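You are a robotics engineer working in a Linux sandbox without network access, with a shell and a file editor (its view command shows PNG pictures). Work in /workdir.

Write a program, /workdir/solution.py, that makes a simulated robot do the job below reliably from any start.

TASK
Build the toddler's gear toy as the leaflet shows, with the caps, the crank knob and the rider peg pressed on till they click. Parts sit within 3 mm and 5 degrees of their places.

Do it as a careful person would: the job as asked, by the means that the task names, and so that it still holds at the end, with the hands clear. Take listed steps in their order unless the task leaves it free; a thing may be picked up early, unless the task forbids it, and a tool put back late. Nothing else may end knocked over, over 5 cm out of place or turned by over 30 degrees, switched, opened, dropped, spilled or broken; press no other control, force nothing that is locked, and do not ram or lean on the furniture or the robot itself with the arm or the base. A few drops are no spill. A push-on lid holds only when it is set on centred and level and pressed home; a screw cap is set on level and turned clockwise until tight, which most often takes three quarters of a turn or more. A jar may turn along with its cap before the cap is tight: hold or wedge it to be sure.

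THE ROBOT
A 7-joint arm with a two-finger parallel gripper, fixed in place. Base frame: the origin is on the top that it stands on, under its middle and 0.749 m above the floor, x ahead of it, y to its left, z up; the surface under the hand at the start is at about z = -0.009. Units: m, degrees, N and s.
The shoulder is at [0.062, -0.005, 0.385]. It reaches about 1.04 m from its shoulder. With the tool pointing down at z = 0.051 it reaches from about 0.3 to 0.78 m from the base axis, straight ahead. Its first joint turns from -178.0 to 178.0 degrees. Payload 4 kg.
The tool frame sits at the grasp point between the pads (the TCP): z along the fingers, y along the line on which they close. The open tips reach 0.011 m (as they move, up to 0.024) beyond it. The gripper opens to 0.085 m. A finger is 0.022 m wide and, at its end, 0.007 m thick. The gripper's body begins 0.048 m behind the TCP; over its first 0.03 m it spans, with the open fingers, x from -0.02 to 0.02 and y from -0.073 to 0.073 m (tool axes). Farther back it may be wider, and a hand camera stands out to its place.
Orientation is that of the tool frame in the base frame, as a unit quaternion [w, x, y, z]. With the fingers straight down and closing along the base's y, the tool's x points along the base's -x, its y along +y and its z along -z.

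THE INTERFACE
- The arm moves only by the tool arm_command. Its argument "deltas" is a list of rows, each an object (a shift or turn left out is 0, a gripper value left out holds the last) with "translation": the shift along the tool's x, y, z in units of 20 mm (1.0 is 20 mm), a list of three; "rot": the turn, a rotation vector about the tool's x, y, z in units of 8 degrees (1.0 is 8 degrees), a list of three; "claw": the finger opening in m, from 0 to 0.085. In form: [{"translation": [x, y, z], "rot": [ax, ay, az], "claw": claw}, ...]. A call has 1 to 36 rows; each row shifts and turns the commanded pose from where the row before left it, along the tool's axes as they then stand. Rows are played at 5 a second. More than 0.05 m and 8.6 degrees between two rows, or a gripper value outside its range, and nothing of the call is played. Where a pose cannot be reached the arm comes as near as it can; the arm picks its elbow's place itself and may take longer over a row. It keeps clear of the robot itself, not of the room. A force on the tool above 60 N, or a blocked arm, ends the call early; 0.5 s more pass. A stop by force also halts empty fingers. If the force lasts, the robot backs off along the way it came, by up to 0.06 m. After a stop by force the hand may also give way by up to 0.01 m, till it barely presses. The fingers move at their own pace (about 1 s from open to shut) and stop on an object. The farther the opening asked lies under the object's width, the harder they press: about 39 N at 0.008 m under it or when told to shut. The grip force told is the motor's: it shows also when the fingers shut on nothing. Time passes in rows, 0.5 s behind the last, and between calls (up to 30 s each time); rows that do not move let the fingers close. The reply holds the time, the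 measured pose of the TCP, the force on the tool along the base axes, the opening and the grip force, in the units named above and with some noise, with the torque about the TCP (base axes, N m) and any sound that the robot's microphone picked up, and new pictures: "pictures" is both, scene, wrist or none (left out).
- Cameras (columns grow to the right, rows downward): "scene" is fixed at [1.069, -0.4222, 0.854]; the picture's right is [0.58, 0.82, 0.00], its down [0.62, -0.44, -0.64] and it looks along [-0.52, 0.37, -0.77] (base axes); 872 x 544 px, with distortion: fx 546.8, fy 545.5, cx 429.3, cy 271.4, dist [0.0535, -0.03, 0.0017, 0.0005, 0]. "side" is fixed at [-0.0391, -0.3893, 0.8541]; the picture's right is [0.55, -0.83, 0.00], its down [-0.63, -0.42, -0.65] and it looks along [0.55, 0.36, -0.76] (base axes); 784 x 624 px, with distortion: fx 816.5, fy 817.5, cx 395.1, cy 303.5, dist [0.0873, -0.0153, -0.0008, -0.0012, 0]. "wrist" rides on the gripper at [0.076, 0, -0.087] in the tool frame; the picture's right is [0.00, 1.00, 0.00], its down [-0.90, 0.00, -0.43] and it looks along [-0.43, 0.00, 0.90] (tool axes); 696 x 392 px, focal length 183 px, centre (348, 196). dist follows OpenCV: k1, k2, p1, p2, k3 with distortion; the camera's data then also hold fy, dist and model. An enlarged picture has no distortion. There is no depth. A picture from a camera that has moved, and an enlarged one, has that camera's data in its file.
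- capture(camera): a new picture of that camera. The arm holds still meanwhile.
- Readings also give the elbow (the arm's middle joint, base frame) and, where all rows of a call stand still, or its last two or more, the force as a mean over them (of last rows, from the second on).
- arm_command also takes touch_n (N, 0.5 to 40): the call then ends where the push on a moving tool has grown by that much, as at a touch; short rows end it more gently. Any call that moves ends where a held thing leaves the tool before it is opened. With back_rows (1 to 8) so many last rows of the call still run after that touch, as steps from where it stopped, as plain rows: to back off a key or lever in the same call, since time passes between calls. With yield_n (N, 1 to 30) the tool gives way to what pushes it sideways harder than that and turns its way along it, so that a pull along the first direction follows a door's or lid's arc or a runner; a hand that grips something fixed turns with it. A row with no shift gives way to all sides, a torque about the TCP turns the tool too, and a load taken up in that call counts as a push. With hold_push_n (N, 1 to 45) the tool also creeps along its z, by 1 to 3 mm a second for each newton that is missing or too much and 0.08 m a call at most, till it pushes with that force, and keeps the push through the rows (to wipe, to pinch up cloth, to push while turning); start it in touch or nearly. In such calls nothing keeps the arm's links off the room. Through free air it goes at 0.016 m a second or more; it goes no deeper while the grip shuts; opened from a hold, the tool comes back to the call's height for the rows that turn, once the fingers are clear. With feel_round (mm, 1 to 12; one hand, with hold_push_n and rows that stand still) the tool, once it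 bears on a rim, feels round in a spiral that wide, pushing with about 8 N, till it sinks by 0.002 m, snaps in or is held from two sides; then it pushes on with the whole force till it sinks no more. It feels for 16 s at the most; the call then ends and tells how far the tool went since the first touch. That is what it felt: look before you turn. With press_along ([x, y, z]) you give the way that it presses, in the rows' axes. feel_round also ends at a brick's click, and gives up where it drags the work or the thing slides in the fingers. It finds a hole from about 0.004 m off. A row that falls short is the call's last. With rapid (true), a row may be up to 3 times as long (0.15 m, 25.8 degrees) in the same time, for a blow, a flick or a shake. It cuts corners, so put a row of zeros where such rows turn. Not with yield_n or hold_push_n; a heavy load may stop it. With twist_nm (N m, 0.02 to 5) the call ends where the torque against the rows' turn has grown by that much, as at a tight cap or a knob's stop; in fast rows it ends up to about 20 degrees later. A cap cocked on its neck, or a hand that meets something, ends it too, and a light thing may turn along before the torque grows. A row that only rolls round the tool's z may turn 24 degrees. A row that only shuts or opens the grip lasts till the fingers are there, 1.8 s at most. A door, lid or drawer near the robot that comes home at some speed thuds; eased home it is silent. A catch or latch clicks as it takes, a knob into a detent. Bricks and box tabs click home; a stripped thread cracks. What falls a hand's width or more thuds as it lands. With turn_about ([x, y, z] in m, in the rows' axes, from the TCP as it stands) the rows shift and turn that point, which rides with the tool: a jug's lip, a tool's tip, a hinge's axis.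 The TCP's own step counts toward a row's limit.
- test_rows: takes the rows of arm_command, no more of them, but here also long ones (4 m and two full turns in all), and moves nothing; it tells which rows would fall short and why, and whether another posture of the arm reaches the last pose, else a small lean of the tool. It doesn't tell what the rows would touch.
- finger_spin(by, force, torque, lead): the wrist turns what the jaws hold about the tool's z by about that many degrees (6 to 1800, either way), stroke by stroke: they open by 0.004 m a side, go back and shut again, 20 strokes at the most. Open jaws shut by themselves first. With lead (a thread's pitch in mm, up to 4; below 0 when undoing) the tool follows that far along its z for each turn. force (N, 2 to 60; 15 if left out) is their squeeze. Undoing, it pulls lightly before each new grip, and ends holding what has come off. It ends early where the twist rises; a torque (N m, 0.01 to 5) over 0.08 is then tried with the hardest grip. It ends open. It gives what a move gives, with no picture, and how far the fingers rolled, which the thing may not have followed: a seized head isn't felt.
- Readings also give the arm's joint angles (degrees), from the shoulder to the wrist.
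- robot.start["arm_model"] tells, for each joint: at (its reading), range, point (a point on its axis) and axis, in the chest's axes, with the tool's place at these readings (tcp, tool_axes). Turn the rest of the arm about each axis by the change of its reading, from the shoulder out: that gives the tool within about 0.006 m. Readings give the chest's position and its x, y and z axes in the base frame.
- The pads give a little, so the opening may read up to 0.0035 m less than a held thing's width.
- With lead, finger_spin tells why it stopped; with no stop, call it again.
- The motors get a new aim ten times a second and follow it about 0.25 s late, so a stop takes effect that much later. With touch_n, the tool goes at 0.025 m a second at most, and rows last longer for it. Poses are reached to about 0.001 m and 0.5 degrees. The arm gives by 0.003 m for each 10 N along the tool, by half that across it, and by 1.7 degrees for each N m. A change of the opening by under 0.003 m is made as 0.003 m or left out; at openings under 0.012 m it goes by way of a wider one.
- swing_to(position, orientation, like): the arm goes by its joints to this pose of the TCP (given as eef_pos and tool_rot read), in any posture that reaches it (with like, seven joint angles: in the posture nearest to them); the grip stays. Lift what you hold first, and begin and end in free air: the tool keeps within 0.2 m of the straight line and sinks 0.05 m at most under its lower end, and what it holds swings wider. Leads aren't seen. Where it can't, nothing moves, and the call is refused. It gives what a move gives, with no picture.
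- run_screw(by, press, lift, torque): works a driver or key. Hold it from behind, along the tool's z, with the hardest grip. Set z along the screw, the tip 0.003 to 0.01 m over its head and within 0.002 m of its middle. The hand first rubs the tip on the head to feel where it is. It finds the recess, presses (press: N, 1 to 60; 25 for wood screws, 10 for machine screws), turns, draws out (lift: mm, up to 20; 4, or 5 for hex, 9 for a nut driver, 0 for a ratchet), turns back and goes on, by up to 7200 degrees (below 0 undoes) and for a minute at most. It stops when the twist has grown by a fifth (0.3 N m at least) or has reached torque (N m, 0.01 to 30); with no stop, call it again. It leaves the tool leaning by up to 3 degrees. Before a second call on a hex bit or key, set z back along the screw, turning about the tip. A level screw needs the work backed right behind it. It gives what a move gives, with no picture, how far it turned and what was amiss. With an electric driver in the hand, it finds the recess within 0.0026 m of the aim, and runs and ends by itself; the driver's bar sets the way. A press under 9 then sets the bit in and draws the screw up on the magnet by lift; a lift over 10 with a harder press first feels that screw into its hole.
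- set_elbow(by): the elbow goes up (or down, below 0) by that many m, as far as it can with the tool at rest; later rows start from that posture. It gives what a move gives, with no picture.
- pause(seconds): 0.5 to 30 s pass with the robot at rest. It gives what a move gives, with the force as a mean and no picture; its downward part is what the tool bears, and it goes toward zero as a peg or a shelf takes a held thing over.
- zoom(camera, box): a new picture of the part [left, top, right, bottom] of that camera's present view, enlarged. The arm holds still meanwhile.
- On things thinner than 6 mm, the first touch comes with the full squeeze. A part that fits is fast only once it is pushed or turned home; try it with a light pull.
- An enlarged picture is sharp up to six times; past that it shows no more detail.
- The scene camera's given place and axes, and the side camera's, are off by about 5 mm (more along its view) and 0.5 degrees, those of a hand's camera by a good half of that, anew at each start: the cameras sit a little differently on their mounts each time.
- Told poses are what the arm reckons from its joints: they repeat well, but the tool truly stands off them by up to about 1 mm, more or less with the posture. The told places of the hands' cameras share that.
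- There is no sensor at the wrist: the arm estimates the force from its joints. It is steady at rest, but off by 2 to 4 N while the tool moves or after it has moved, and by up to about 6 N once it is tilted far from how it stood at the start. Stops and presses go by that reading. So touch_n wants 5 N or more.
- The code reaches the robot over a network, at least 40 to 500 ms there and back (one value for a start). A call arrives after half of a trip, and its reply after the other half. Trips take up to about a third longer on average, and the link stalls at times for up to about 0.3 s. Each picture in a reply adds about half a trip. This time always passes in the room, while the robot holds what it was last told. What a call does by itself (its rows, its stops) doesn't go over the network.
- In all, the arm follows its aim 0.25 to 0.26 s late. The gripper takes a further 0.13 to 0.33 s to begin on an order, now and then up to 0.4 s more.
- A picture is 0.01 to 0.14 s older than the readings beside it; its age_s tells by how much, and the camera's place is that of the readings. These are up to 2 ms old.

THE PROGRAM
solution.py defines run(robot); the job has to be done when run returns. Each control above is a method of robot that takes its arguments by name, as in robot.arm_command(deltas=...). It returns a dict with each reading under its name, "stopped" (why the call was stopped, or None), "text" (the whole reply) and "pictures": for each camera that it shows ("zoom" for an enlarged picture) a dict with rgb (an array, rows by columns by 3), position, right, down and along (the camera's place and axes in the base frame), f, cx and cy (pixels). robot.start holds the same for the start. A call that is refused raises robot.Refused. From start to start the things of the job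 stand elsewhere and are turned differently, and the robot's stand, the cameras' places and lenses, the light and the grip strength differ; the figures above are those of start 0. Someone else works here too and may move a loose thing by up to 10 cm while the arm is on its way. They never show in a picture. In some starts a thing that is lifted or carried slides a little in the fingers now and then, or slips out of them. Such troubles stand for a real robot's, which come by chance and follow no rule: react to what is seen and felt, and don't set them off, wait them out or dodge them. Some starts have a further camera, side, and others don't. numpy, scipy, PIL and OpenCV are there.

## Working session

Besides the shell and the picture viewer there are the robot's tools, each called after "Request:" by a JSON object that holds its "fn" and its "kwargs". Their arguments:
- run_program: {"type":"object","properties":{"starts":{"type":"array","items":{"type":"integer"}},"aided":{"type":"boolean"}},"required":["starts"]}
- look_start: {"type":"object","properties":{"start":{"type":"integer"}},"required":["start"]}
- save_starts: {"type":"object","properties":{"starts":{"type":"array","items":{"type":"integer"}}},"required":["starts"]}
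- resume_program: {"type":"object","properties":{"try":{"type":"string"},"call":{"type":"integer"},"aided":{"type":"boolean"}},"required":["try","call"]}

Start 0 reads:
time: 0.0
eef_pos: [0.534, -0.0989, 0.3347]
tool_rot: [0.0, 0.0, 1.0, 0.0]
wrist_force: [0.0, 0.0, 0.0]
moment: [0.0, 0.0, 0.0]
opening: 0.0852
grip_force: 0.0
joint angles: [19.3, 33.3, 51.8, 85.7, -26.7, 74.0, -144.7]
elbow: [0.2849, 0.0698, 0.7339]
chest position: [-0.0, 0.0001, 0.3849]
chest axes: [[1.0, 0.0001, 0.0], [-0.0001, 1.0, 0.0], [0.0, 0.0, 1.0]]
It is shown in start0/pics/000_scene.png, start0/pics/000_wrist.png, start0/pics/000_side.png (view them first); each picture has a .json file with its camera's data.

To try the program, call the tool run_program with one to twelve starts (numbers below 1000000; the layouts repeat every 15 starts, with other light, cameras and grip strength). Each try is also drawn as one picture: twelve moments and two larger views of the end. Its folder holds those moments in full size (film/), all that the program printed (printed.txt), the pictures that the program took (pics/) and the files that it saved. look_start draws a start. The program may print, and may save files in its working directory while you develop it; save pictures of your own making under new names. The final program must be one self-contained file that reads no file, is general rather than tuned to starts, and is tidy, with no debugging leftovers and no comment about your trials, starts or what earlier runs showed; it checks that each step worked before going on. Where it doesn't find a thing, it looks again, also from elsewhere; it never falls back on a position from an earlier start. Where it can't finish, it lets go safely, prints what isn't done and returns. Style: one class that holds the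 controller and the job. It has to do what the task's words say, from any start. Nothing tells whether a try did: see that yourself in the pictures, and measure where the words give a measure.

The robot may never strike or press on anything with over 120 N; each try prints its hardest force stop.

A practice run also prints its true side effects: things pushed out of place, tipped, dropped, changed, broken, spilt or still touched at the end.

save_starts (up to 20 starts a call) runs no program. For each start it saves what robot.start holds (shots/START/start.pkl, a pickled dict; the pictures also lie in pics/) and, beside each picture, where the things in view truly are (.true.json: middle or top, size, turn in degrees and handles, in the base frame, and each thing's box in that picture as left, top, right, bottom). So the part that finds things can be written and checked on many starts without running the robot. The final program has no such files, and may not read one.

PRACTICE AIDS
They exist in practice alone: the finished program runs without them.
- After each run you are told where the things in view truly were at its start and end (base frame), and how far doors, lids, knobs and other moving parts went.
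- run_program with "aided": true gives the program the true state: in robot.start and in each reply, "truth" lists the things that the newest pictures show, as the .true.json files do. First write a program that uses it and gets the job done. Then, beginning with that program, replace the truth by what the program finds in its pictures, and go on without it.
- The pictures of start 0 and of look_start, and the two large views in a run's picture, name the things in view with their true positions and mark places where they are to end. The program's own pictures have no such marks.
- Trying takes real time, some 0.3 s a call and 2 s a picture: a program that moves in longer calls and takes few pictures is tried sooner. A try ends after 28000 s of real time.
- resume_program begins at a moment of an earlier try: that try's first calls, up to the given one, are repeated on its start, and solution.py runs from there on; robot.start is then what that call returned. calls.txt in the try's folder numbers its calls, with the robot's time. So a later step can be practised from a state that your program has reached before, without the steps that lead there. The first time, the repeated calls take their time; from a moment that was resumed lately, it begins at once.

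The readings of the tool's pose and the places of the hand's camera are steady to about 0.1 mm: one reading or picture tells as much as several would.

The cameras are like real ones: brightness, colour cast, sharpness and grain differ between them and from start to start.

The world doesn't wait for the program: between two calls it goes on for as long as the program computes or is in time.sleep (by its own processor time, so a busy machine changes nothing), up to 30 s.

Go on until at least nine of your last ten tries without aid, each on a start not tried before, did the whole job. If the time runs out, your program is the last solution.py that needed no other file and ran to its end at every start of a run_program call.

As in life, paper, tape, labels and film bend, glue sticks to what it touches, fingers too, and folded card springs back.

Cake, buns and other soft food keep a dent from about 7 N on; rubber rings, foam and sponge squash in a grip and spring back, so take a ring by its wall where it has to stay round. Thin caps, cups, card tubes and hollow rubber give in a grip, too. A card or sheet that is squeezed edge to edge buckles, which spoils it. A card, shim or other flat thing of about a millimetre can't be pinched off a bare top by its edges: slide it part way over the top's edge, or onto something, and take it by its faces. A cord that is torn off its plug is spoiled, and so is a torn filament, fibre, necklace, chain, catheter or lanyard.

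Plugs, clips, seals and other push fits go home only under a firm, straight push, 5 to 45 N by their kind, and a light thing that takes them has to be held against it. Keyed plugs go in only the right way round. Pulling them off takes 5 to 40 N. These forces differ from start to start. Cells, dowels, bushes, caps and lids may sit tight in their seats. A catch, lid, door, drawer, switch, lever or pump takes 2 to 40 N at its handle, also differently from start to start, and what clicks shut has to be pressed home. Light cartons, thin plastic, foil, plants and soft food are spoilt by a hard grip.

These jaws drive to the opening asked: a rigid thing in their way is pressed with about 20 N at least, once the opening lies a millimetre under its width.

```bash
cd /workdir; ls -laR . | head -50; cat start0/pics/*.json; nproc; python3 -c "import cv2, scipy, numpy; print(cv2.__version__, scipy.__version__, numpy.__version__)"
```

```text
.:
total 16
drwxr-xr-x  4 agent agent 4096 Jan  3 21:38 .
drwxr-xr-x 22 root  root  4096 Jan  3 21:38 ..
drwxr-xr-x  2 agent agent 4096 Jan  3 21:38 pics
drwxr-xr-x  3 agent agent 4096 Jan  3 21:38 start0

./pics:
total 8
drwxr-xr-x 2 agent agent 4096 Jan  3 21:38 .
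drwxr-xr-x 4 agent agent 4096 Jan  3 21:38 ..

./start0:
total 12
drwxr-xr-x 3 agent agent 4096 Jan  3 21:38 .
drwxr-xr-x 4 agent agent 4096 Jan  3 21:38 ..
drwxr-xr-x 2 agent agent 4096 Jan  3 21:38 pics

./start0/pics:
total 1936
drwxr-xr-x 2 agent agent   4096 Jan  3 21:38 .
drwxr-xr-x 3 agent agent   4096 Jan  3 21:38 ..
-rw-r--r-- 1 agent agent    271 Jan  1  1970 000_scene.json
-rw-r--r-- 1 agent agent 747550 Jan  1  1970 000_scene.png
-rw-r--r-- 1 agent agent    280 Jan  1  1970 000_side.json
-rw-r--r-- 1 agent agent 730091 Jan  1  1970 000_side.png
-rw-r--r-- 1 agent agent    194 Jan  1  1970 000_wrist.json
-rw-r--r-- 1 agent agent 477169 Jan  1  1970 000_wrist.png
{"position": [1.069, -0.4222, 0.854], "right": [0.5793, 0.8151, 0.0], "down": [0.6249, -0.4441, -0.642], "along": [-0.5233, 0.3719, -0.7667], "f": 546.8, "cx": 429.3, "cy": 271.4, "fy": 545.5, "dist": [0.0535, -0.03, 0.0017, 0.0005, 0], "model": "radial", "age_s": 0.093}{"position": [-0.0391, -0.3893, 0.8541], "right": [0.5505, -0.8349, 0.0], "down": [-0.6321, -0.4168, -0.6533], "along": [0.5454, 0.3596, -0.7571], "f": 816.5, "cx": 395.1, "cy": 303.5, "fy": 817.5, "dist": [0.0873, -0.0153, -0.0008, -0.0012, 0], "model": "radial", "age_s": 0.089}{"position": [0.4575, -0.0979, 0.4209], "right": [0.0, 1.0, -0.0015], "down": [0.9022, 0.0006, 0.4312], "along": [0.4312, -0.0013, -0.9022], "f": 183.3, "cx": 348.0, "cy": 196.0, "age_s": 0.076}2
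4.12.0 1.16.1 2.3.5
```

View /workdir/start0/pics/000_scene.png

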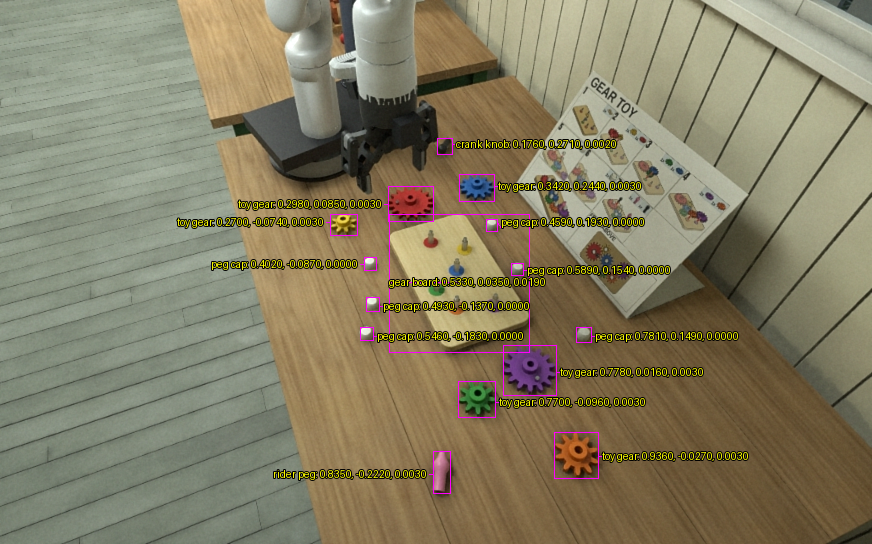

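View /workdir/start0/pics/000_wrist.png

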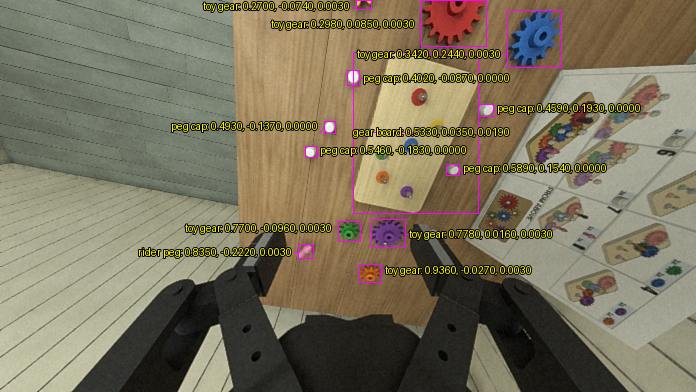

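View /workdir/start0/pics/000_side.png

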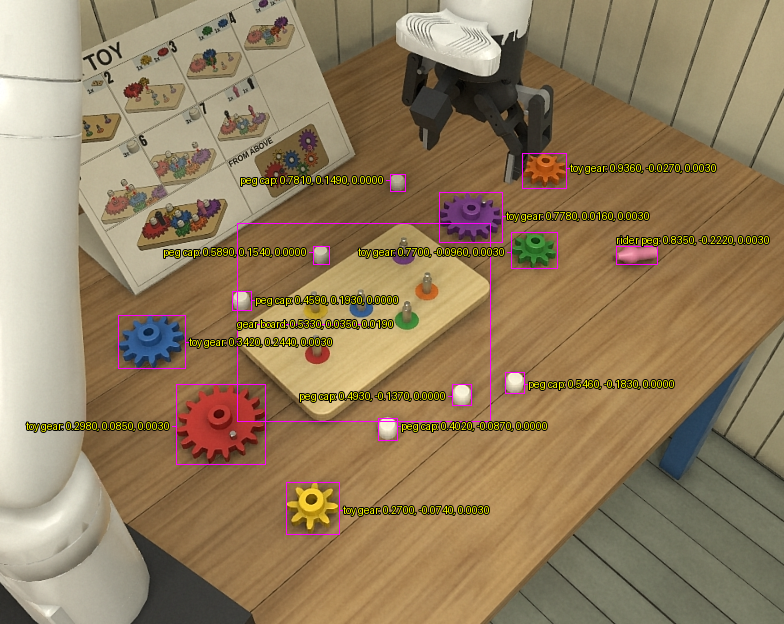

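Request:
{"fn": "save_starts", "kwargs": {"starts": [0,1,2,3,4,5,6,7,8,9,10,11,12,13,14]}}

```text
shots/0: start.pkl, pics/000_scene.true.json, pics/000_wrist.true.json, pics/000_side.true.json
shots/1: start.pkl, pics/000_scene.true.json, pics/000_wrist.true.json, pics/000_side.true.json
shots/2: start.pkl, pics/000_scene.true.json, pics/000_wrist.true.json, pics/000_side.true.json
shots/3: start.pkl, pics/000_scene.true.json, pics/000_wrist.true.json, pics/000_side.true.json
shots/4: start.pkl, pics/000_scene.true.json, pics/000_wrist.true.json, pics/000_side.true.json
shots/5: start.pkl, pics/000_scene.true.json, pics/000_wrist.true.json, pics/000_side.true.json
shots/6: start.pkl, pics/000_scene.true.json, pics/000_wrist.true.json, pics/000_side.true.json
shots/7: start.pkl, pics/000_scene.true.json, pics/000_wrist.true.json, pics/000_side.true.json
shots/8: start.pkl, pics/000_scene.true.json, pics/000_wrist.true.json, pics/000_side.true.json
shots/9: start.pkl, pics/000_scene.true.json, pics/000_wrist.true.json, pics/000_side.true.json
shots/10: start.pkl, pics/000_scene.true.json, pics/000_wrist.true.json, pics/000_side.true.json
shots/11: start.pkl, pics/000_scene.true.json, pics/000_wrist.true.json, pics/000_side.true.json
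shots/12: start.pkl, pics/000_scene.true.json, pics/000_wrist.true.json, pics/000_side.true.json
shots/13: start.pkl, pics/000_scene.true.json, pics/000_wrist.true.json, pics/000_side.true.json
shots/14: start.pkl, pics/000_scene.true.json, pics/000_wrist.true.json, pics/000_side.true.json
```

```bash
cd /workdir; ls -R shots | head -40; cat shots/0/pics/*scene*.true.json; python3 -c "
import pickle
d=pickle.load(open('shots/0/start.pkl','rb'))
for k,v in d.items():
    if k!='pictures': print(k,v)
for k,v in d['pictures'].items(): print(k,{a:(b if a!='rgb' else b.shape) for a,b in v.items()})
"
```

```text
shots:
0
1
10
11
12
13
14
2
3
4
5
6
7
8
9

shots/0:
pics
start.pkl

shots/0/pics:
000_scene.json
000_scene.png
000_scene.true.json
000_side.json
000_side.png
000_side.true.json
000_wrist.json
000_wrist.png
000_wrist.true.json

shots/1:
pics
start.pkl

shots/1/pics:
000_scene.json
000_scene.png
000_scene.true.json
{"time_s": 0.0, "things": [{"name": "gear board", "centre": [0.533, 0.035, 0.019], "size": [0.315, 0.182, 0.056], "yaw": -13.0, "tilt": 0, "foot_top_z": [-0.009, 0.047], "box": [389, 214, 529, 352]}, {"name": "toy gear", "centre": [0.298, 0.085, 0.003], "size": [0.106, 0.106, 0.025], "yaw": -109.0, "tilt": 0, "foot_top_z": [-0.009, 0.016], "box": [388, 186, 433, 221]}, {"name": "toy gear", "centre": [0.27, -0.074, 0.003], "size": [0.058, 0.058, 0.025], "yaw": 121.0, "tilt": 0, "foot_top_z": [-0.009, 0.016], "box": [330, 214, 357, 235]}, {"name": "toy gear", "centre": [0.342, 0.244, 0.003], "size": [0.082, 0.082, 0.025], "yaw": 17.0, "tilt": 0, "foot_top_z": [-0.009, 0.016], "box": [459, 174, 494, 201]}, {"name": "toy gear", "centre": [0.77, -0.096, 0.003], "size": [0.062, 0.063, 0.025], "yaw": 5.0, "tilt": 0, "foot_top_z": [-0.009, 0.016], "box": [458, 381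, 495, 417]}, {"name": "toy gear", "centre": [0.936, -0.027, 0.003], "size": [0.07, 0.067, 0.025], "yaw": 66.0, "tilt": 0, "foot_top_z": [-0.009, 0.016], "box": [554, 432, 598, 478]}, {"name": "toy gear", "centre": [0.778, 0.016, 0.003], "size": [0.094, 0.092, 0.025], "yaw": -15.0, "tilt": 0, "foot_top_z": [-0.009, 0.016], "box": [503, 345, 556, 395]}, {"name": "peg cap", "centre": [0.493, -0.137, 0.0], "size": [0.023, 0.023, 0.018], "yaw": 161.0, "tilt": 0, "foot_top_z": [-0.009, 0.008], "box": [366, 297, 379, 311]}, {"name": "peg cap", "centre": [0.589, 0.154, 0.0], "size": [0.023, 0.023, 0.018], "yaw": 35.0, "tilt": 0, "foot_top_z": [-0.009, 0.008], "box": [511, 263, 523, 275]}, {"name": "peg cap", "centre": [0.402, -0.087, 0.0], "size": [0.023, 0.023, 0.018], "yaw": 126.0, "tilt": 0, "foot_top_z": [-0.009, 0.008], "box": [364, 257, 376, 270]}, {"name": "peg cap", "centre": [0.459, 0.193, 0.0], "size": [0.023, 0.023, 0.018], "yaw": 51.0, "tilt": 0, "foot_top_z": [-0.009, 0.008], "box": [486, 219, 497, 231]}, {"name": "peg cap", "centre": [0.546, -0.183, 0.0], "size": [0.023, 0.023, 0.018], "yaw": -156.0, "tilt": 0, "foot_top_z": [-0.009, 0.008], "box": [360, 327, 373, 340]}, {"name": "peg cap", "centre": [0.781, 0.149, 0.0], "size": [0.023, 0.023, 0.018], "yaw": -46.0, "tilt": 0, "foot_top_z": [-0.009, 0.008], "box": [576, 327, 591, 342]}, {"name": "crank knob", "centre": [0.176, 0.271, 0.002], "size": [0.024, 0.024, 0.053], "yaw": 122.0, "tilt": 85, "foot_top_z": [-0.012, 0.016], "box": [437, 138, 452, 154]}, {"name": "rider peg", "centre": [0.835, -0.222, 0.003], "size": [0.025, 0.025, 0.059], "yaw": -42.0, "tilt": 84, "foot_top_z": [-0.013, 0.019], "box": [433, 451, 450, 493]}]}stopped None
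text time: 0.0
eef_pos: [0.534, -0.0989, 0.3347]
tool_rot: [0.0, 0.0, 1.0, 0.0]
wrist_force: [0.0, 0.0, 0.0]
moment: [0.0, 0.0, 0.0]
opening: 0.0852
grip_force: 0.0
joint angles: [19.3, 33.3, 51.8, 85.7, -26.7, 74.0, -144.7]
elbow: [0.2849, 0.0698, 0.7339]
chest position: [-0.0, 0.0001, 0.3849]
chest axes: [[1.0, 0.0001, 0.0], [-0.0001, 1.0, 0.0], [0.0, 0.0, 1.0]]
time 0.0
eef_pos [0.534, -0.0989, 0.3347]
tool_rot [0.0, 0.0, 1.0, 0.0]
wrist_force [0.0, 0.0, 0.0]
moment [0.0, 0.0, 0.0]
opening 0.0852
grip_force 0.0
joint angles [19.3, 33.3, 51.8, 85.7, -26.7, 74.0, -144.7]
elbow [0.2849, 0.0698, 0.7339]
chest position [-0.0, 0.0001, 0.3849]
chest axes [[1.0, 0.0001, 0.0], [-0.0001, 1.0, 0.0], [0.0, 0.0, 1.0]]
arm_model {'at': [19.31, 33.32, 51.82, 85.7, -26.69, 73.99, -144.69], 'range': [[-175.0, 175.0], [-126.0, 126.0], [-175.0, 175.0], [2.0, 145.0], [-175.0, 175.0], [-117.0, 117.0], [-175.0, 175.0]], 'point': [[0.06, 0.0, -0.1283], [0.0618, -0.0051, 0.0], [0.1729, 0.0271, 0.1758], [0.2847, 0.0705, 0.3489], [0.4508, -0.0403, 0.2886], [0.5339, -0.099, 0.2594], [0.534, -0.0988, 0.0919]], 'axis': [[0.0, 0.0, 1.0], [-0.3308, 0.9437, 0.0], [-0.5184, -0.1817, -0.8356], [0.4154, 0.8006, -0.4318], [-0.7843, 0.5557, 0.2759], [0.5781, 0.8159, 0.0], [0.0001, 0.0, 1.0]], 'slides': [False, False, False, False, False, False, False], 'tcp': [0.534, -0.0988, -0.0501], 'tool_axes': [[-1.0, 0.0002, 0.0001], [0.0002, 1.0, 0.0], [-0.0001, 0.0, -1.0]]}
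scene {'position': array([ 1.069 , -0.4222,  0.854 ]), 'right': array([0.5793, 0.8151, 0.    ]), 'down': array([ 0.6249, -0.4441, -0.642 ]), 'along': array([-0.5233,  0.3719, -0.7667]), 'f': 546.8, 'cx': 429.3, 'cy': 271.4, 'fy': 545.5, 'dist': array([ 0.0535, -0.03  ,  0.0017,  0.0005,  0.    ]), 'model': 'radial', 'age_s': 0.093, 'rgb': (544, 872, 3)}
wrist {'position': array([ 0.4575, -0.0979,  0.4209]), 'right': array([ 0.    ,  1.    , -0.0015]), 'down': array([9.022e-01, 6.000e-04, 4.312e-01]), 'along': array([ 0.4312, -0.0013, -0.9022]), 'f': 183.3, 'cx': 348.0, 'cy': 196.0, 'age_s': 0.076, 'rgb': (392, 696, 3)}
side {'position': array([-0.0391, -0.3893,  0.8541]), 'right': array([ 0.5505, -0.8349,  0.    ]), 'down': array([-0.6321, -0.4168, -0.6533]), 'along': array([ 0.5454,  0.3596, -0.7571]), 'f': 816.5, 'cx': 395.1, 'cy': 303.5, 'fy': 817.5, 'dist': array([ 0.0873, -0.0153, -0.0008, -0.0012,  0.    ]), 'model': 'radial', 'age_s': 0.089, 'rgb': (624, 784, 3)}
```

```bash
cd /workdir; mkdir -p tmp; cat > solution.py <<'E'
def run(robot):
    import numpy as np
    print([m for m in dir(robot) if not m.startswith('__')])
    print(robot.start.get('truth'))
    r=robot.zoom(camera='side', box=[70,0,360,290])
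    print(r['text']); print({k:(v if k!='rgb' else v.shape) for k,v in r['pictures']['zoom'].items()})
    r=robot.zoom(camera='scene', box=[510,60,760,320])
    r=robot.zoom(camera='side', box=[200,0,340,150])
    r=robot.zoom(camera='side', box=[70,20,210,160])
    r=robot.zoom(camera='side', box=[90,120,240,260])
    r=robot.zoom(camera='side', box=[210,90,350,220])
    r=robot.zoom(camera='side', box=[280,220,460,380])
    r=robot.zoom(camera='side', box=[160,370,350,540])
    r=robot.zoom(camera='scene', box=[400,400,545,510])
    r=robot.zoom(camera='scene', box=[380,110,525,220])
    r=robot.zoom(camera='wrist', box=[340,60,490,210])
    print(r['text']); print({k:(v if k!='rgb' else v.shape) for k,v in r['pictures']['zoom'].items()})
E
python3 - <<'E'
import json
from PIL import Image
for s in range(15):
    th={}
    for c in ['scene','side','wrist']:
        for t in json.load(open(f'shots/{s}/pics/000_{c}.true.json'))['things']:
            th[(t['name'],tuple(t['centre']))]=t
    print('==',s,len(th))
    for t in th.values(): print('  ',t['name'],t['centre'],t['size'],t['yaw'],t['tilt'],t['foot_top_z'])
for k in range(0,15,4):
    im=Image.new('RGB',(872*2,544*2))
    for i in range(4):
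        if k+i<15: im.paste(Image.open(f'shots/{k+i}/pics/000_scene.png'),(872*(i%2),544*(i//2)))
    im.save(f'tmp/sc{k}.png')
E
```

```text
== 0 15
   gear board [0.533, 0.035, 0.019] [0.315, 0.182, 0.056] -13.0 0 [-0.009, 0.047]
   toy gear [0.298, 0.085, 0.003] [0.106, 0.106, 0.025] -109.0 0 [-0.009, 0.016]
   toy gear [0.27, -0.074, 0.003] [0.058, 0.058, 0.025] 121.0 0 [-0.009, 0.016]
   toy gear [0.342, 0.244, 0.003] [0.082, 0.082, 0.025] 17.0 0 [-0.009, 0.016]
   toy gear [0.77, -0.096, 0.003] [0.062, 0.063, 0.025] 5.0 0 [-0.009, 0.016]
   toy gear [0.936, -0.027, 0.003] [0.07, 0.067, 0.025] 66.0 0 [-0.009, 0.016]
   toy gear [0.778, 0.016, 0.003] [0.094, 0.092, 0.025] -15.0 0 [-0.009, 0.016]
   peg cap [0.493, -0.137, 0.0] [0.023, 0.023, 0.018] 161.0 0 [-0.009, 0.008]
   peg cap [0.589, 0.154, 0.0] [0.023, 0.023, 0.018] 35.0 0 [-0.009, 0.008]
   peg cap [0.402, -0.087, 0.0] [0.023, 0.023, 0.018] 126.0 0 [-0.009, 0.008]
   peg cap [0.459, 0.193, 0.0] [0.023, 0.023, 0.018] 51.0 0 [-0.009, 0.008]
   peg cap [0.546, -0.183, 0.0] [0.023, 0.023, 0.018] -156.0 0 [-0.009, 0.008]
   peg cap [0.781, 0.149, 0.0] [0.023, 0.023, 0.018] -46.0 0 [-0.009, 0.008]
   crank knob [0.176, 0.271, 0.002] [0.024, 0.024, 0.053] 122.0 85 [-0.012, 0.016]
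   rider peg [0.835, -0.222, 0.003] [0.025, 0.025, 0.059] -42.0 84 [-0.013, 0.019]
== 1 16
   gear board [0.493, 0.267, 0.028] [0.315, 0.182, 0.056] -127.0 0 [-0.001, 0.056]
   toy gear [0.5, 0.551, 0.012] [0.106, 0.106, 0.025] 143.0 0 [-0.001, 0.024]
   toy gear [0.605, 0.512, 0.012] [0.058, 0.058, 0.025] -21.0 0 [-0.001, 0.024]
   toy gear [0.68, 0.443, 0.012] [0.082, 0.082, 0.025] -47.0 0 [-0.001, 0.024]
   toy gear [0.188, 0.252, 0.012] [0.062, 0.063, 0.025] -37.0 0 [-0.001, 0.024]
   toy gear [0.334, 0.117, 0.012] [0.07, 0.067, 0.025] -33.0 0 [-0.001, 0.024]
   toy gear [0.434, 0.01, 0.012] [0.094, 0.092, 0.025] -5.0 0 [-0.001, 0.024]
   peg cap [0.456, 0.447, 0.008] [0.023, 0.023, 0.018] -163.0 0 [-0.001, 0.017]
   peg cap [0.568, 0.109, 0.008] [0.023, 0.023, 0.018] -131.0 0 [-0.001, 0.017]
   peg cap [0.295, 0.37, 0.008] [0.023, 0.023, 0.018] 126.0 0 [-0.001, 0.017]
   peg cap [0.305, 0.274, 0.008] [0.023, 0.023, 0.018] -7.0 0 [-0.001, 0.017]
   peg cap [0.687, 0.212, 0.008] [0.023, 0.023, 0.018] -45.0 0 [-0.001, 0.017]
   peg cap [0.631, 0.237, 0.008] [0.023, 0.023, 0.018] -68.0 0 [-0.001, 0.017]
   crank knob [0.691, 0.57, 0.011] [0.024, 0.024, 0.053] 87.0 85 [-0.004, 0.025]
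   rider peg [0.324, -0.145, 0.011] [0.025, 0.025, 0.059] -122.0 84 [-0.004, 0.027]
   leaflet [0.768, 0.088, 0.132] [0.42, 0.193, 0.265] -122.0 0 [-0.001, 0.265]
== 2 16
   gear board [0.464, 0.263, 0.023] [0.315, 0.182, 0.056] -125.0 0 [-0.005, 0.052]
   toy gear [0.501, 0.534, 0.008] [0.106, 0.106, 0.025] 159.0 0 [-0.005, 0.02]
   toy gear [0.714, 0.596, 0.008] [0.058, 0.058, 0.025] 0.0 0 [-0.005, 0.02]
   toy gear [0.614, 0.452, 0.008] [0.082, 0.082, 0.025] 162.0 0 [-0.005, 0.02]
   toy gear [0.327, 0.088, 0.008] [0.062, 0.063, 0.025] -95.0 0 [-0.005, 0.02]
   toy gear [0.264, 0.247, 0.008] [0.07, 0.067, 0.025] 38.0 0 [-0.005, 0.02]
   toy gear [0.352, -0.145, 0.008] [0.094, 0.092, 0.025] -41.0 0 [-0.005, 0.02]
   peg cap [0.694, 0.516, 0.004] [0.023, 0.023, 0.018] 62.0 0 [-0.005, 0.013]
   peg cap [0.637, 0.256, 0.004] [0.023, 0.023, 0.018] -136.0 0 [-0.005, 0.013]
   peg cap [0.497, 0.01, 0.004] [0.023, 0.023, 0.018] 122.0 0 [-0.005, 0.013]
   peg cap [0.535, 0.129, 0.004] [0.023, 0.023, 0.018] -27.0 0 [-0.005, 0.013]
   peg cap [0.592, 0.082, 0.004] [0.023, 0.023, 0.018] 178.0 0 [-0.005, 0.013]
   peg cap [0.715, 0.274, 0.004] [0.023, 0.023, 0.018] 177.0 0 [-0.005, 0.013]
   crank knob [0.697, 0.383, 0.006] [0.024, 0.024, 0.053] -142.0 85 [-0.008, 0.02]
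   rider peg [0.154, -0.016, 0.007] [0.025, 0.025, 0.059] -103.0 84 [-0.008, 0.023]
   leaflet [0.721, 0.002, 0.128] [0.42, 0.193, 0.265] -126.0 0 [-0.005, 0.26]
== 3 15
   gear board [0.454, 0.293, 0.026] [0.315, 0.182, 0.056] 10.0 0 [-0.003, 0.054]
   toy gear [0.177, 0.24, 0.01] [0.106, 0.106, 0.025] -87.0 0 [-0.003, 0.022]
   toy gear [0.037, 0.257, 0.01] [0.058, 0.058, 0.025] 134.0 0 [-0.003, 0.022]
   toy gear [0.13, 0.455, 0.01] [0.082, 0.082, 0.025] -62.0 0 [-0.003, 0.022]
   toy gear [0.862, 0.215, 0.01] [0.062, 0.063, 0.025] 8.0 0 [-0.003, 0.022]
   toy gear [0.872, 0.449, 0.01] [0.07, 0.067, 0.025] 68.0 0 [-0.003, 0.022]
   toy gear [0.68, 0.474, 0.01] [0.094, 0.092, 0.025] -163.0 0 [-0.003, 0.022]
   peg cap [0.481, 0.459, 0.006] [0.023, 0.023, 0.018] 39.0 0 [-0.003, 0.015]
   peg cap [0.423, 0.124, 0.006] [0.023, 0.023, 0.018] 13.0 0 [-0.003, 0.015]
   peg cap [0.719, 0.234, 0.006] [0.023, 0.023, 0.018] -91.0 0 [-0.003, 0.015]
   peg cap [0.302, 0.443, 0.006] [0.023, 0.023, 0.018] 82.0 0 [-0.003, 0.015]
   peg cap [0.751, 0.185, 0.006] [0.023, 0.023, 0.018] -110.0 0 [-0.003, 0.015]
   peg cap [0.539, 0.484, 0.006] [0.023, 0.023, 0.018] -168.0 0 [-0.003, 0.015]
   crank knob [0.212, 0.331, 0.008] [0.024, 0.024, 0.053] 0.0 85 [-0.006, 0.023]
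   rider peg [0.673, 0.209, 0.009] [0.025, 0.025, 0.059] 86.0 84 [-0.006, 0.025]
== 4 16
   gear board [0.485, -0.034, 0.027] [0.315, 0.182, 0.056] -35.0 0 [-0.001, 0.056]
   toy gear [0.249, 0.061, 0.012] [0.106, 0.106, 0.025] -127.0 0 [-0.001, 0.024]
   toy gear [0.172, 0.22, 0.012] [0.058, 0.058, 0.025] 111.0 0 [-0.001, 0.024]
   toy gear [0.342, 0.181, 0.012] [0.082, 0.082, 0.025] -52.0 0 [-0.001, 0.024]
   toy gear [0.756, -0.308, 0.012] [0.062, 0.063, 0.025] 74.0 0 [-0.001, 0.024]
   toy gear [0.451, -0.287, 0.012] [0.07, 0.067, 0.025] 117.0 0 [-0.001, 0.024]
   toy gear [0.807, -0.102, 0.012] [0.094, 0.092, 0.025] -162.0 0 [-0.001, 0.024]
   peg cap [0.396, 0.256, 0.008] [0.023, 0.023, 0.018] -97.0 0 [-0.001, 0.017]
   peg cap [0.362, -0.181, 0.008] [0.023, 0.023, 0.018] -100.0 0 [-0.001, 0.017]
   peg cap [0.575, 0.071, 0.008] [0.023, 0.023, 0.018] 137.0 0 [-0.001, 0.017]
   peg cap [0.71, -0.053, 0.008] [0.023, 0.023, 0.018] -23.0 0 [-0.001, 0.017]
   peg cap [0.686, 0.051, 0.008] [0.023, 0.023, 0.018] 73.0 0 [-0.001, 0.017]
   peg cap [0.651, -0.226, 0.008] [0.023, 0.023, 0.018] -19.0 0 [-0.001, 0.017]
   crank knob [0.336, -0.104, 0.01] [0.024, 0.024, 0.053] 154.0 85 [-0.004, 0.024]
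   rider peg [0.532, -0.237, 0.011] [0.025, 0.025, 0.059] -56.0 84 [-0.004, 0.027]
   leaflet [0.664, 0.237, 0.132] [0.42, 0.193, 0.265] -35.0 0 [-0.001, 0.264]
== 5 16
   gear board [0.499, -0.081, 0.024] [0.315, 0.182, 0.056] -34.0 0 [-0.004, 0.052]
   toy gear [0.293, 0.03, 0.009] [0.106, 0.106, 0.025] -122.0 0 [-0.004, 0.021]
   toy gear [0.216, -0.066, 0.009] [0.058, 0.058, 0.025] 139.0 0 [-0.004, 0.021]
   toy gear [0.403, 0.294, 0.009] [0.082, 0.082, 0.025] 116.0 0 [-0.004, 0.021]
   toy gear [0.897, -0.205, 0.009] [0.062, 0.063, 0.025] 114.0 0 [-0.004, 0.021]
   toy gear [0.456, -0.263, 0.009] [0.07, 0.067, 0.025] -10.0 0 [-0.004, 0.021]
   toy gear [0.795, -0.1, 0.009] [0.094, 0.092, 0.025] -118.0 0 [-0.004, 0.021]
   peg cap [0.323, 0.15, 0.005] [0.023, 0.023, 0.018] -141.0 0 [-0.004, 0.014]
   peg cap [0.424, 0.139, 0.005] [0.023, 0.023, 0.018] 65.0 0 [-0.004, 0.014]
   peg cap [0.703, -0.008, 0.005] [0.023, 0.023, 0.018] -45.0 0 [-0.004, 0.014]
   peg cap [0.636, -0.004, 0.005] [0.023, 0.023, 0.018] 145.0 0 [-0.004, 0.014]
   peg cap [0.464, 0.099, 0.005] [0.023, 0.023, 0.018] -147.0 0 [-0.004, 0.014]
   peg cap [0.523, 0.082, 0.005] [0.023, 0.023, 0.018] -45.0 0 [-0.004, 0.014]
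   crank knob [0.519, 0.155, 0.007] [0.024, 0.024, 0.053] 44.0 85 [-0.007, 0.021]
   rider peg [0.586, -0.332, 0.008] [0.025, 0.025, 0.059] -113.0 84 [-0.007, 0.024]
   leaflet [0.716, 0.201, 0.129] [0.42, 0.193, 0.265] -37.0 0 [-0.004, 0.261]
== 6 16
   gear board [0.368, -0.159, 0.027] [0.315, 0.182, 0.056] -57.0 0 [-0.002, 0.055]
   toy gear [0.281, 0.087, 0.011] [0.106, 0.106, 0.025] -151.0 0 [-0.002, 0.023]
   toy gear [0.181, 0.042, 0.011] [0.058, 0.058, 0.025] 109.0 0 [-0.002, 0.023]
   toy gear [0.411, 0.171, 0.011] [0.082, 0.082, 0.025] -33.0 0 [-0.002, 0.023]
   toy gear [0.635, -0.437, 0.011] [0.062, 0.063, 0.025] 113.0 0 [-0.002, 0.023]
   toy gear [0.534, -0.332, 0.011] [0.07, 0.067, 0.025] 114.0 0 [-0.002, 0.023]
   toy gear [0.683, -0.278, 0.011] [0.094, 0.092, 0.025] 130.0 0 [-0.002, 0.023]
   peg cap [0.626, -0.211, 0.007] [0.023, 0.023, 0.018] -71.0 0 [-0.002, 0.016]
   peg cap [0.257, 0.215, 0.007] [0.023, 0.023, 0.018] -93.0 0 [-0.002, 0.016]
   peg cap [0.549, -0.064, 0.007] [0.023, 0.023, 0.018] -174.0 0 [-0.002, 0.016]
   peg cap [0.416, -0.001, 0.007] [0.023, 0.023, 0.018] 103.0 0 [-0.002, 0.016]
   peg cap [0.545, 0.039, 0.007] [0.023, 0.023, 0.018] 143.0 0 [-0.002, 0.016]
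   peg cap [0.499, -0.432, 0.007] [0.023, 0.023, 0.018] 178.0 0 [-0.002, 0.016]
   crank knob [0.51, -0.013, 0.009] [0.024, 0.024, 0.053] -31.0 85 [-0.005, 0.024]
   rider peg [0.593, -0.143, 0.01] [0.025, 0.025, 0.059] -179.0 84 [-0.005, 0.026]
   leaflet [0.699, 0.066, 0.131] [0.42, 0.193, 0.265] -53.0 0 [-0.002, 0.264]
== 7 16
   gear board [0.428, 0.244, 0.027] [0.315, 0.182, 0.056] -124.0 0 [-0.001, 0.056]
   toy gear [0.554, 0.457, 0.012] [0.106, 0.106, 0.025] 147.0 0 [-0.001, 0.024]
   toy gear [0.502, 0.625, 0.012] [0.058, 0.058, 0.025] -2.0 0 [-0.001, 0.024]
   toy gear [0.691, 0.286, 0.012] [0.082, 0.082, 0.025] 139.0 0 [-0.001, 0.024]
   toy gear [0.166, 0.002, 0.012] [0.062, 0.063, 0.025] 143.0 0 [-0.001, 0.024]
   toy gear [0.196, 0.099, 0.012] [0.07, 0.067, 0.025] 112.0 0 [-0.001, 0.024]
   toy gear [0.358, -0.155, 0.012] [0.094, 0.092, 0.025] -132.0 0 [-0.001, 0.024]
   peg cap [0.652, 0.206, 0.008] [0.023, 0.023, 0.018] 39.0 0 [-0.001, 0.017]
   peg cap [0.283, 0.069, 0.008] [0.023, 0.023, 0.018] -114.0 0 [-0.001, 0.017]
   peg cap [0.426, 0.01, 0.008] [0.023, 0.023, 0.018] -40.0 0 [-0.001, 0.017]
   peg cap [0.368, -0.059, 0.008] [0.023, 0.023, 0.018] 57.0 0 [-0.001, 0.017]
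   peg cap [0.624, 0.347, 0.008] [0.023, 0.023, 0.018] 102.0 0 [-0.001, 0.017]
   peg cap [0.583, 0.16, 0.008] [0.023, 0.023, 0.018] 85.0 0 [-0.001, 0.017]
   crank knob [0.836, 0.427, 0.01] [0.024, 0.024, 0.053] 90.0 85 [-0.004, 0.025]
   rider peg [0.488, -0.012, 0.011] [0.025, 0.025, 0.059] -25.0 84 [-0.004, 0.027]
   leaflet [0.744, 0.075, 0.132] [0.42, 0.193, 0.265] -125.0 0 [-0.001, 0.265]
== 8 15
   gear board [0.235, -0.226, 0.024] [0.315, 0.182, 0.056] -89.0 0 [-0.004, 0.053]
   toy gear [0.196, 0.025, 0.009] [0.106, 0.106, 0.025] 167.0 0 [-0.004, 0.021]
   toy gear [0.313, 0.238, 0.009] [0.058, 0.058, 0.025] 125.0 0 [-0.004, 0.021]
   toy gear [0.343, 0.051, 0.009] [0.082, 0.082, 0.025] 20.0 0 [-0.004, 0.021]
   toy gear [0.168, -0.534, 0.009] [0.062, 0.063, 0.025] -117.0 0 [-0.004, 0.021]
   toy gear [0.046, -0.453, 0.009] [0.07, 0.067, 0.025] -95.0 0 [-0.004, 0.021]
   toy gear [0.317, -0.459, 0.009] [0.094, 0.092, 0.025] -105.0 0 [-0.004, 0.021]
   peg cap [0.438, -0.165, 0.005] [0.023, 0.023, 0.018] -10.0 0 [-0.004, 0.014]
   peg cap [0.411, -0.092, 0.005] [0.023, 0.023, 0.018] 171.0 0 [-0.004, 0.014]
   peg cap [0.085, -0.252, 0.005] [0.023, 0.023, 0.018] -28.0 0 [-0.004, 0.014]
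   peg cap [0.046, -0.192, 0.005] [0.023, 0.023, 0.018] -136.0 0 [-0.004, 0.014]
   peg cap [0.43, -0.4, 0.005] [0.023, 0.023, 0.018] 76.0 0 [-0.004, 0.014]
   peg cap [0.364, -0.101, 0.005] [0.023, 0.023, 0.018] 10.0 0 [-0.004, 0.014]
   crank knob [0.343, 0.146, 0.023] [0.024, 0.024, 0.053] -122.0 0 [-0.004, 0.049]
   rider peg [0.399, -0.278, 0.008] [0.025, 0.025, 0.059] 166.0 84 [-0.007, 0.024]
== 9 15
   gear board [0.403, 0.0, 0.027] [0.315, 0.182, 0.056] -35.0 0 [-0.001, 0.055]
   toy gear [0.187, 0.121, 0.012] [0.106, 0.106, 0.025] -124.0 0 [-0.001, 0.024]
   toy gear [0.128, 0.232, 0.012] [0.058, 0.058, 0.025] 66.0 0 [-0.001, 0.024]
   toy gear [0.285, 0.23, 0.012] [0.082, 0.082, 0.025] 167.0 0 [-0.001, 0.024]
   toy gear [0.532, -0.392, 0.012] [0.062, 0.063, 0.025] 82.0 0 [-0.001, 0.024]
   toy gear [0.594, -0.119, 0.012] [0.07, 0.067, 0.025] 148.0 0 [-0.001, 0.024]
   toy gear [0.799, -0.08, 0.012] [0.094, 0.092, 0.025] -48.0 0 [-0.001, 0.024]
   peg cap [0.546, 0.073, 0.008] [0.023, 0.023, 0.018] 75.0 0 [-0.001, 0.017]
   peg cap [0.302, 0.329, 0.008] [0.023, 0.023, 0.018] 179.0 0 [-0.001, 0.017]
   peg cap [0.334, -0.109, 0.008] [0.023, 0.023, 0.018] 90.0 0 [-0.001, 0.017]
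   peg cap [0.404, 0.275, 0.008] [0.023, 0.023, 0.018] -13.0 0 [-0.001, 0.017]
   peg cap [0.745, -0.193, 0.008] [0.023, 0.023, 0.018] -113.0 0 [-0.001, 0.017]
   peg cap [0.446, -0.229, 0.008] [0.023, 0.023, 0.018] -22.0 0 [-0.001, 0.017]
   crank knob [0.215, 0.373, 0.01] [0.024, 0.024, 0.053] 148.0 85 [-0.004, 0.024]
   rider peg [0.609, 0.064, 0.011] [0.025, 0.025, 0.059] 37.0 84 [-0.004, 0.027]
== 10 15
   gear board [0.496, 0.201, 0.026] [0.315, 0.182, 0.056] -7.0 0 [-0.003, 0.054]
   toy gear [0.214, 0.147, 0.01] [0.106, 0.106, 0.025] -82.0 0 [-0.003, 0.022]
   toy gear [0.114, 0.408, 0.01] [0.058, 0.058, 0.025] 3.0 0 [-0.003, 0.022]
   toy gear [0.294, 0.494, 0.01] [0.082, 0.082, 0.025] 36.0 0 [-0.003, 0.022]
   toy gear [0.902, 0.055, 0.01] [0.062, 0.063, 0.025] 21.0 0 [-0.003, 0.022]
   toy gear [0.913, 0.212, 0.01] [0.07, 0.067, 0.025] -118.0 0 [-0.003, 0.022]
   toy gear [0.76, 0.173, 0.01] [0.094, 0.092, 0.025] 61.0 0 [-0.003, 0.022]
   peg cap [0.558, 0.355, 0.006] [0.023, 0.023, 0.018] -168.0 0 [-0.003, 0.015]
   peg cap [0.532, 0.401, 0.006] [0.023, 0.023, 0.018] -91.0 0 [-0.003, 0.015]
   peg cap [0.64, 0.368, 0.006] [0.023, 0.023, 0.018] -5.0 0 [-0.003, 0.015]
   peg cap [0.623, 0.321, 0.006] [0.023, 0.023, 0.018] -142.0 0 [-0.003, 0.015]
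   peg cap [0.458, 0.344, 0.006] [0.023, 0.023, 0.018] -128.0 0 [-0.003, 0.015]
   peg cap [0.425, 0.068, 0.006] [0.023, 0.023, 0.018] 102.0 0 [-0.003, 0.015]
   crank knob [0.276, 0.307, 0.024] [0.024, 0.024, 0.053] 19.0 0 [-0.003, 0.05]
   rider peg [0.797, 0.033, 0.009] [0.025, 0.025, 0.059] 148.0 84 [-0.006, 0.025]
== 11 16
   gear board [0.401, -0.118, 0.02] [0.315, 0.182, 0.056] -168.0 0 [-0.008, 0.048]
   toy gear [0.615, -0.005, 0.004] [0.106, 0.106, 0.025] 109.0 0 [-0.008, 0.017]
   toy gear [0.793, -0.086, 0.004] [0.058, 0.058, 0.025] -91.0 0 [-0.008, 0.017]
   toy gear [0.638, -0.233, 0.004] [0.082, 0.082, 0.025] 19.0 0 [-0.008, 0.017]
   toy gear [0.139, -0.213, 0.004] [0.062, 0.063, 0.025] -172.0 0 [-0.008, 0.017]
   toy gear [-0.06, -0.291, 0.004] [0.07, 0.067, 0.025] -82.0 0 [-0.008, 0.017]
   toy gear [0.127, -0.357, 0.004] [0.094, 0.092, 0.025] -113.0 0 [-0.008, 0.017]
   peg cap [0.471, -0.236, 0.0] [0.023, 0.023, 0.018] -64.0 0 [-0.008, 0.009]
   peg cap [0.425, -0.305, 0.0] [0.023, 0.023, 0.018] -107.0 0 [-0.008, 0.009]
   peg cap [0.781, -0.198, 0.0] [0.023, 0.023, 0.018] -147.0 0 [-0.008, 0.009]
   peg cap [0.327, -0.269, 0.0] [0.023, 0.023, 0.018] 164.0 0 [-0.008, 0.009]
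   peg cap [0.532, -0.224, 0.0] [0.023, 0.023, 0.018] 96.0 0 [-0.008, 0.009]
   peg cap [0.554, -0.282, 0.0] [0.023, 0.023, 0.018] -161.0 0 [-0.008, 0.009]
   crank knob [0.632, -0.11, 0.003] [0.024, 0.024, 0.053] 74.0 85 [-0.011, 0.017]
   rider peg [0.174, -0.042, 0.004] [0.025, 0.025, 0.059] 11.0 84 [-0.012, 0.019]
   leaflet [0.46, -0.466, 0.124] [0.42, 0.193, 0.265] -168.0 0 [-0.008, 0.257]
== 12 15
   gear board [0.338, 0.382, 0.025] [0.315, 0.182, 0.056] -94.0 0 [-0.003, 0.053]
   toy gear [0.338, 0.622, 0.009] [0.106, 0.106, 0.025] 170.0 0 [-0.003, 0.022]
   toy gear [0.244, 0.748, 0.009] [0.058, 0.058, 0.025] 25.0 0 [-0.003, 0.022]
   toy gear [0.493, 0.651, 0.009] [0.082, 0.082, 0.025] 170.0 0 [-0.003, 0.022]
   toy gear [0.195, -0.04, 0.009] [0.062, 0.063, 0.025] -46.0 0 [-0.003, 0.022]
   toy gear [0.356, -0.083, 0.009] [0.07, 0.067, 0.025] 0.0 0 [-0.003, 0.022]
   toy gear [0.45, 0.057, 0.009] [0.094, 0.092, 0.025] 143.0 0 [-0.003, 0.022]
   peg cap [0.16, 0.475, 0.005] [0.023, 0.023, 0.018] -25.0 0 [-0.003, 0.014]
   peg cap [0.491, 0.199, 0.005] [0.023, 0.023, 0.018] -143.0 0 [-0.003, 0.014]
   peg cap [0.49, 0.331, 0.005] [0.023, 0.023, 0.018] -148.0 0 [-0.003, 0.014]
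   peg cap [0.508, 0.521, 0.005] [0.023, 0.023, 0.018] 176.0 0 [-0.003, 0.014]
   peg cap [0.212, 0.182, 0.005] [0.023, 0.023, 0.018] -114.0 0 [-0.003, 0.014]
   peg cap [0.504, 0.274, 0.005] [0.023, 0.023, 0.018] 122.0 0 [-0.003, 0.014]
   crank knob [0.45, 0.564, 0.008] [0.024, 0.024, 0.053] 174.0 85 [-0.006, 0.022]
   rider peg [0.335, 0.035, 0.009] [0.025, 0.025, 0.059] 108.0 84 [-0.007, 0.024]
== 13 15
   gear board [0.462, -0.134, 0.026] [0.315, 0.182, 0.056] -55.0 0 [-0.002, 0.054]
   toy gear [0.395, 0.173, 0.01] [0.106, 0.106, 0.025] 26.0 0 [-0.002, 0.023]
   toy gear [0.178, 0.026, 0.01] [0.058, 0.058, 0.025] 73.0 0 [-0.002, 0.023]
   toy gear [0.305, 0.274, 0.01] [0.082, 0.082, 0.025] -54.0 0 [-0.002, 0.023]
   toy gear [0.591, -0.442, 0.01] [0.062, 0.063, 0.025] -120.0 0 [-0.002, 0.023]
   toy gear [0.751, -0.398, 0.01] [0.07, 0.067, 0.025] 35.0 0 [-0.002, 0.023]
   toy gear [0.74, -0.245, 0.01] [0.094, 0.092, 0.025] -132.0 0 [-0.002, 0.023]
   peg cap [0.561, 0.046, 0.006] [0.023, 0.023, 0.018] 3.0 0 [-0.002, 0.015]
   peg cap [0.594, 0.004, 0.006] [0.023, 0.023, 0.018] -7.0 0 [-0.002, 0.015]
   peg cap [0.661, -0.146, 0.006] [0.023, 0.023, 0.018] 132.0 0 [-0.002, 0.015]
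   peg cap [0.607, -0.081, 0.006] [0.023, 0.023, 0.018] 131.0 0 [-0.002, 0.015]
   peg cap [0.284, -0.187, 0.006] [0.023, 0.023, 0.018] 56.0 0 [-0.002, 0.015]
   peg cap [0.639, -0.31, 0.006] [0.023, 0.023, 0.018] 157.0 0 [-0.002, 0.015]
   crank knob [0.291, 0.009, 0.009] [0.024, 0.024, 0.053] -143.0 85 [-0.005, 0.023]
   rider peg [0.655, -0.499, 0.01] [0.025, 0.025, 0.059] 42.0 84 [-0.006, 0.025]
== 14 15
   gear board [0.566, 0.139, 0.018] [0.315, 0.182, 0.056] -138.0 0 [-0.01, 0.046]
   toy gear [0.723, 0.326, 0.003] [0.106, 0.106, 0.025] 134.0 0 [-0.01, 0.015]
   toy gear [0.754, 0.456, 0.003] [0.058, 0.058, 0.025] 37.0 0 [-0.01, 0.015]
   toy gear [0.85, 0.272, 0.003] [0.082, 0.082, 0.025] -77.0 0 [-0.01, 0.015]
   toy gear [0.213, -0.14, 0.003] [0.062, 0.063, 0.025] 18.0 0 [-0.01, 0.015]
   toy gear [0.274, 0.108, 0.003] [0.07, 0.067, 0.025] 80.0 0 [-0.01, 0.015]
   toy gear [0.393, -0.097, 0.003] [0.094, 0.092, 0.025] 122.0 0 [-0.01, 0.015]
   peg cap [0.671, 0.035, -0.001] [0.023, 0.023, 0.018] -177.0 0 [-0.01, 0.008]
   peg cap [0.547, -0.118, -0.001] [0.023, 0.023, 0.018] -119.0 0 [-0.01, 0.008]
   peg cap [0.421, 0.197, -0.001] [0.023, 0.023, 0.018] -99.0 0 [-0.01, 0.008]
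   peg cap [0.468, 0.313, -0.001] [0.023, 0.023, 0.018] -37.0 0 [-0.01, 0.008]
   peg cap [0.72, 0.091, -0.001] [0.023, 0.023, 0.018] -33.0 0 [-0.01, 0.008]
   peg cap [0.777, 0.207, -0.001] [0.023, 0.023, 0.018] 9.0 0 [-0.01, 0.008]
   crank knob [0.758, 0.133, 0.001] [0.024, 0.024, 0.053] -135.0 85 [-0.013, 0.015]
   rider peg [0.439, -0.272, 0.002] [0.025, 0.025, 0.059] 98.0 84 [-0.013, 0.018]
```

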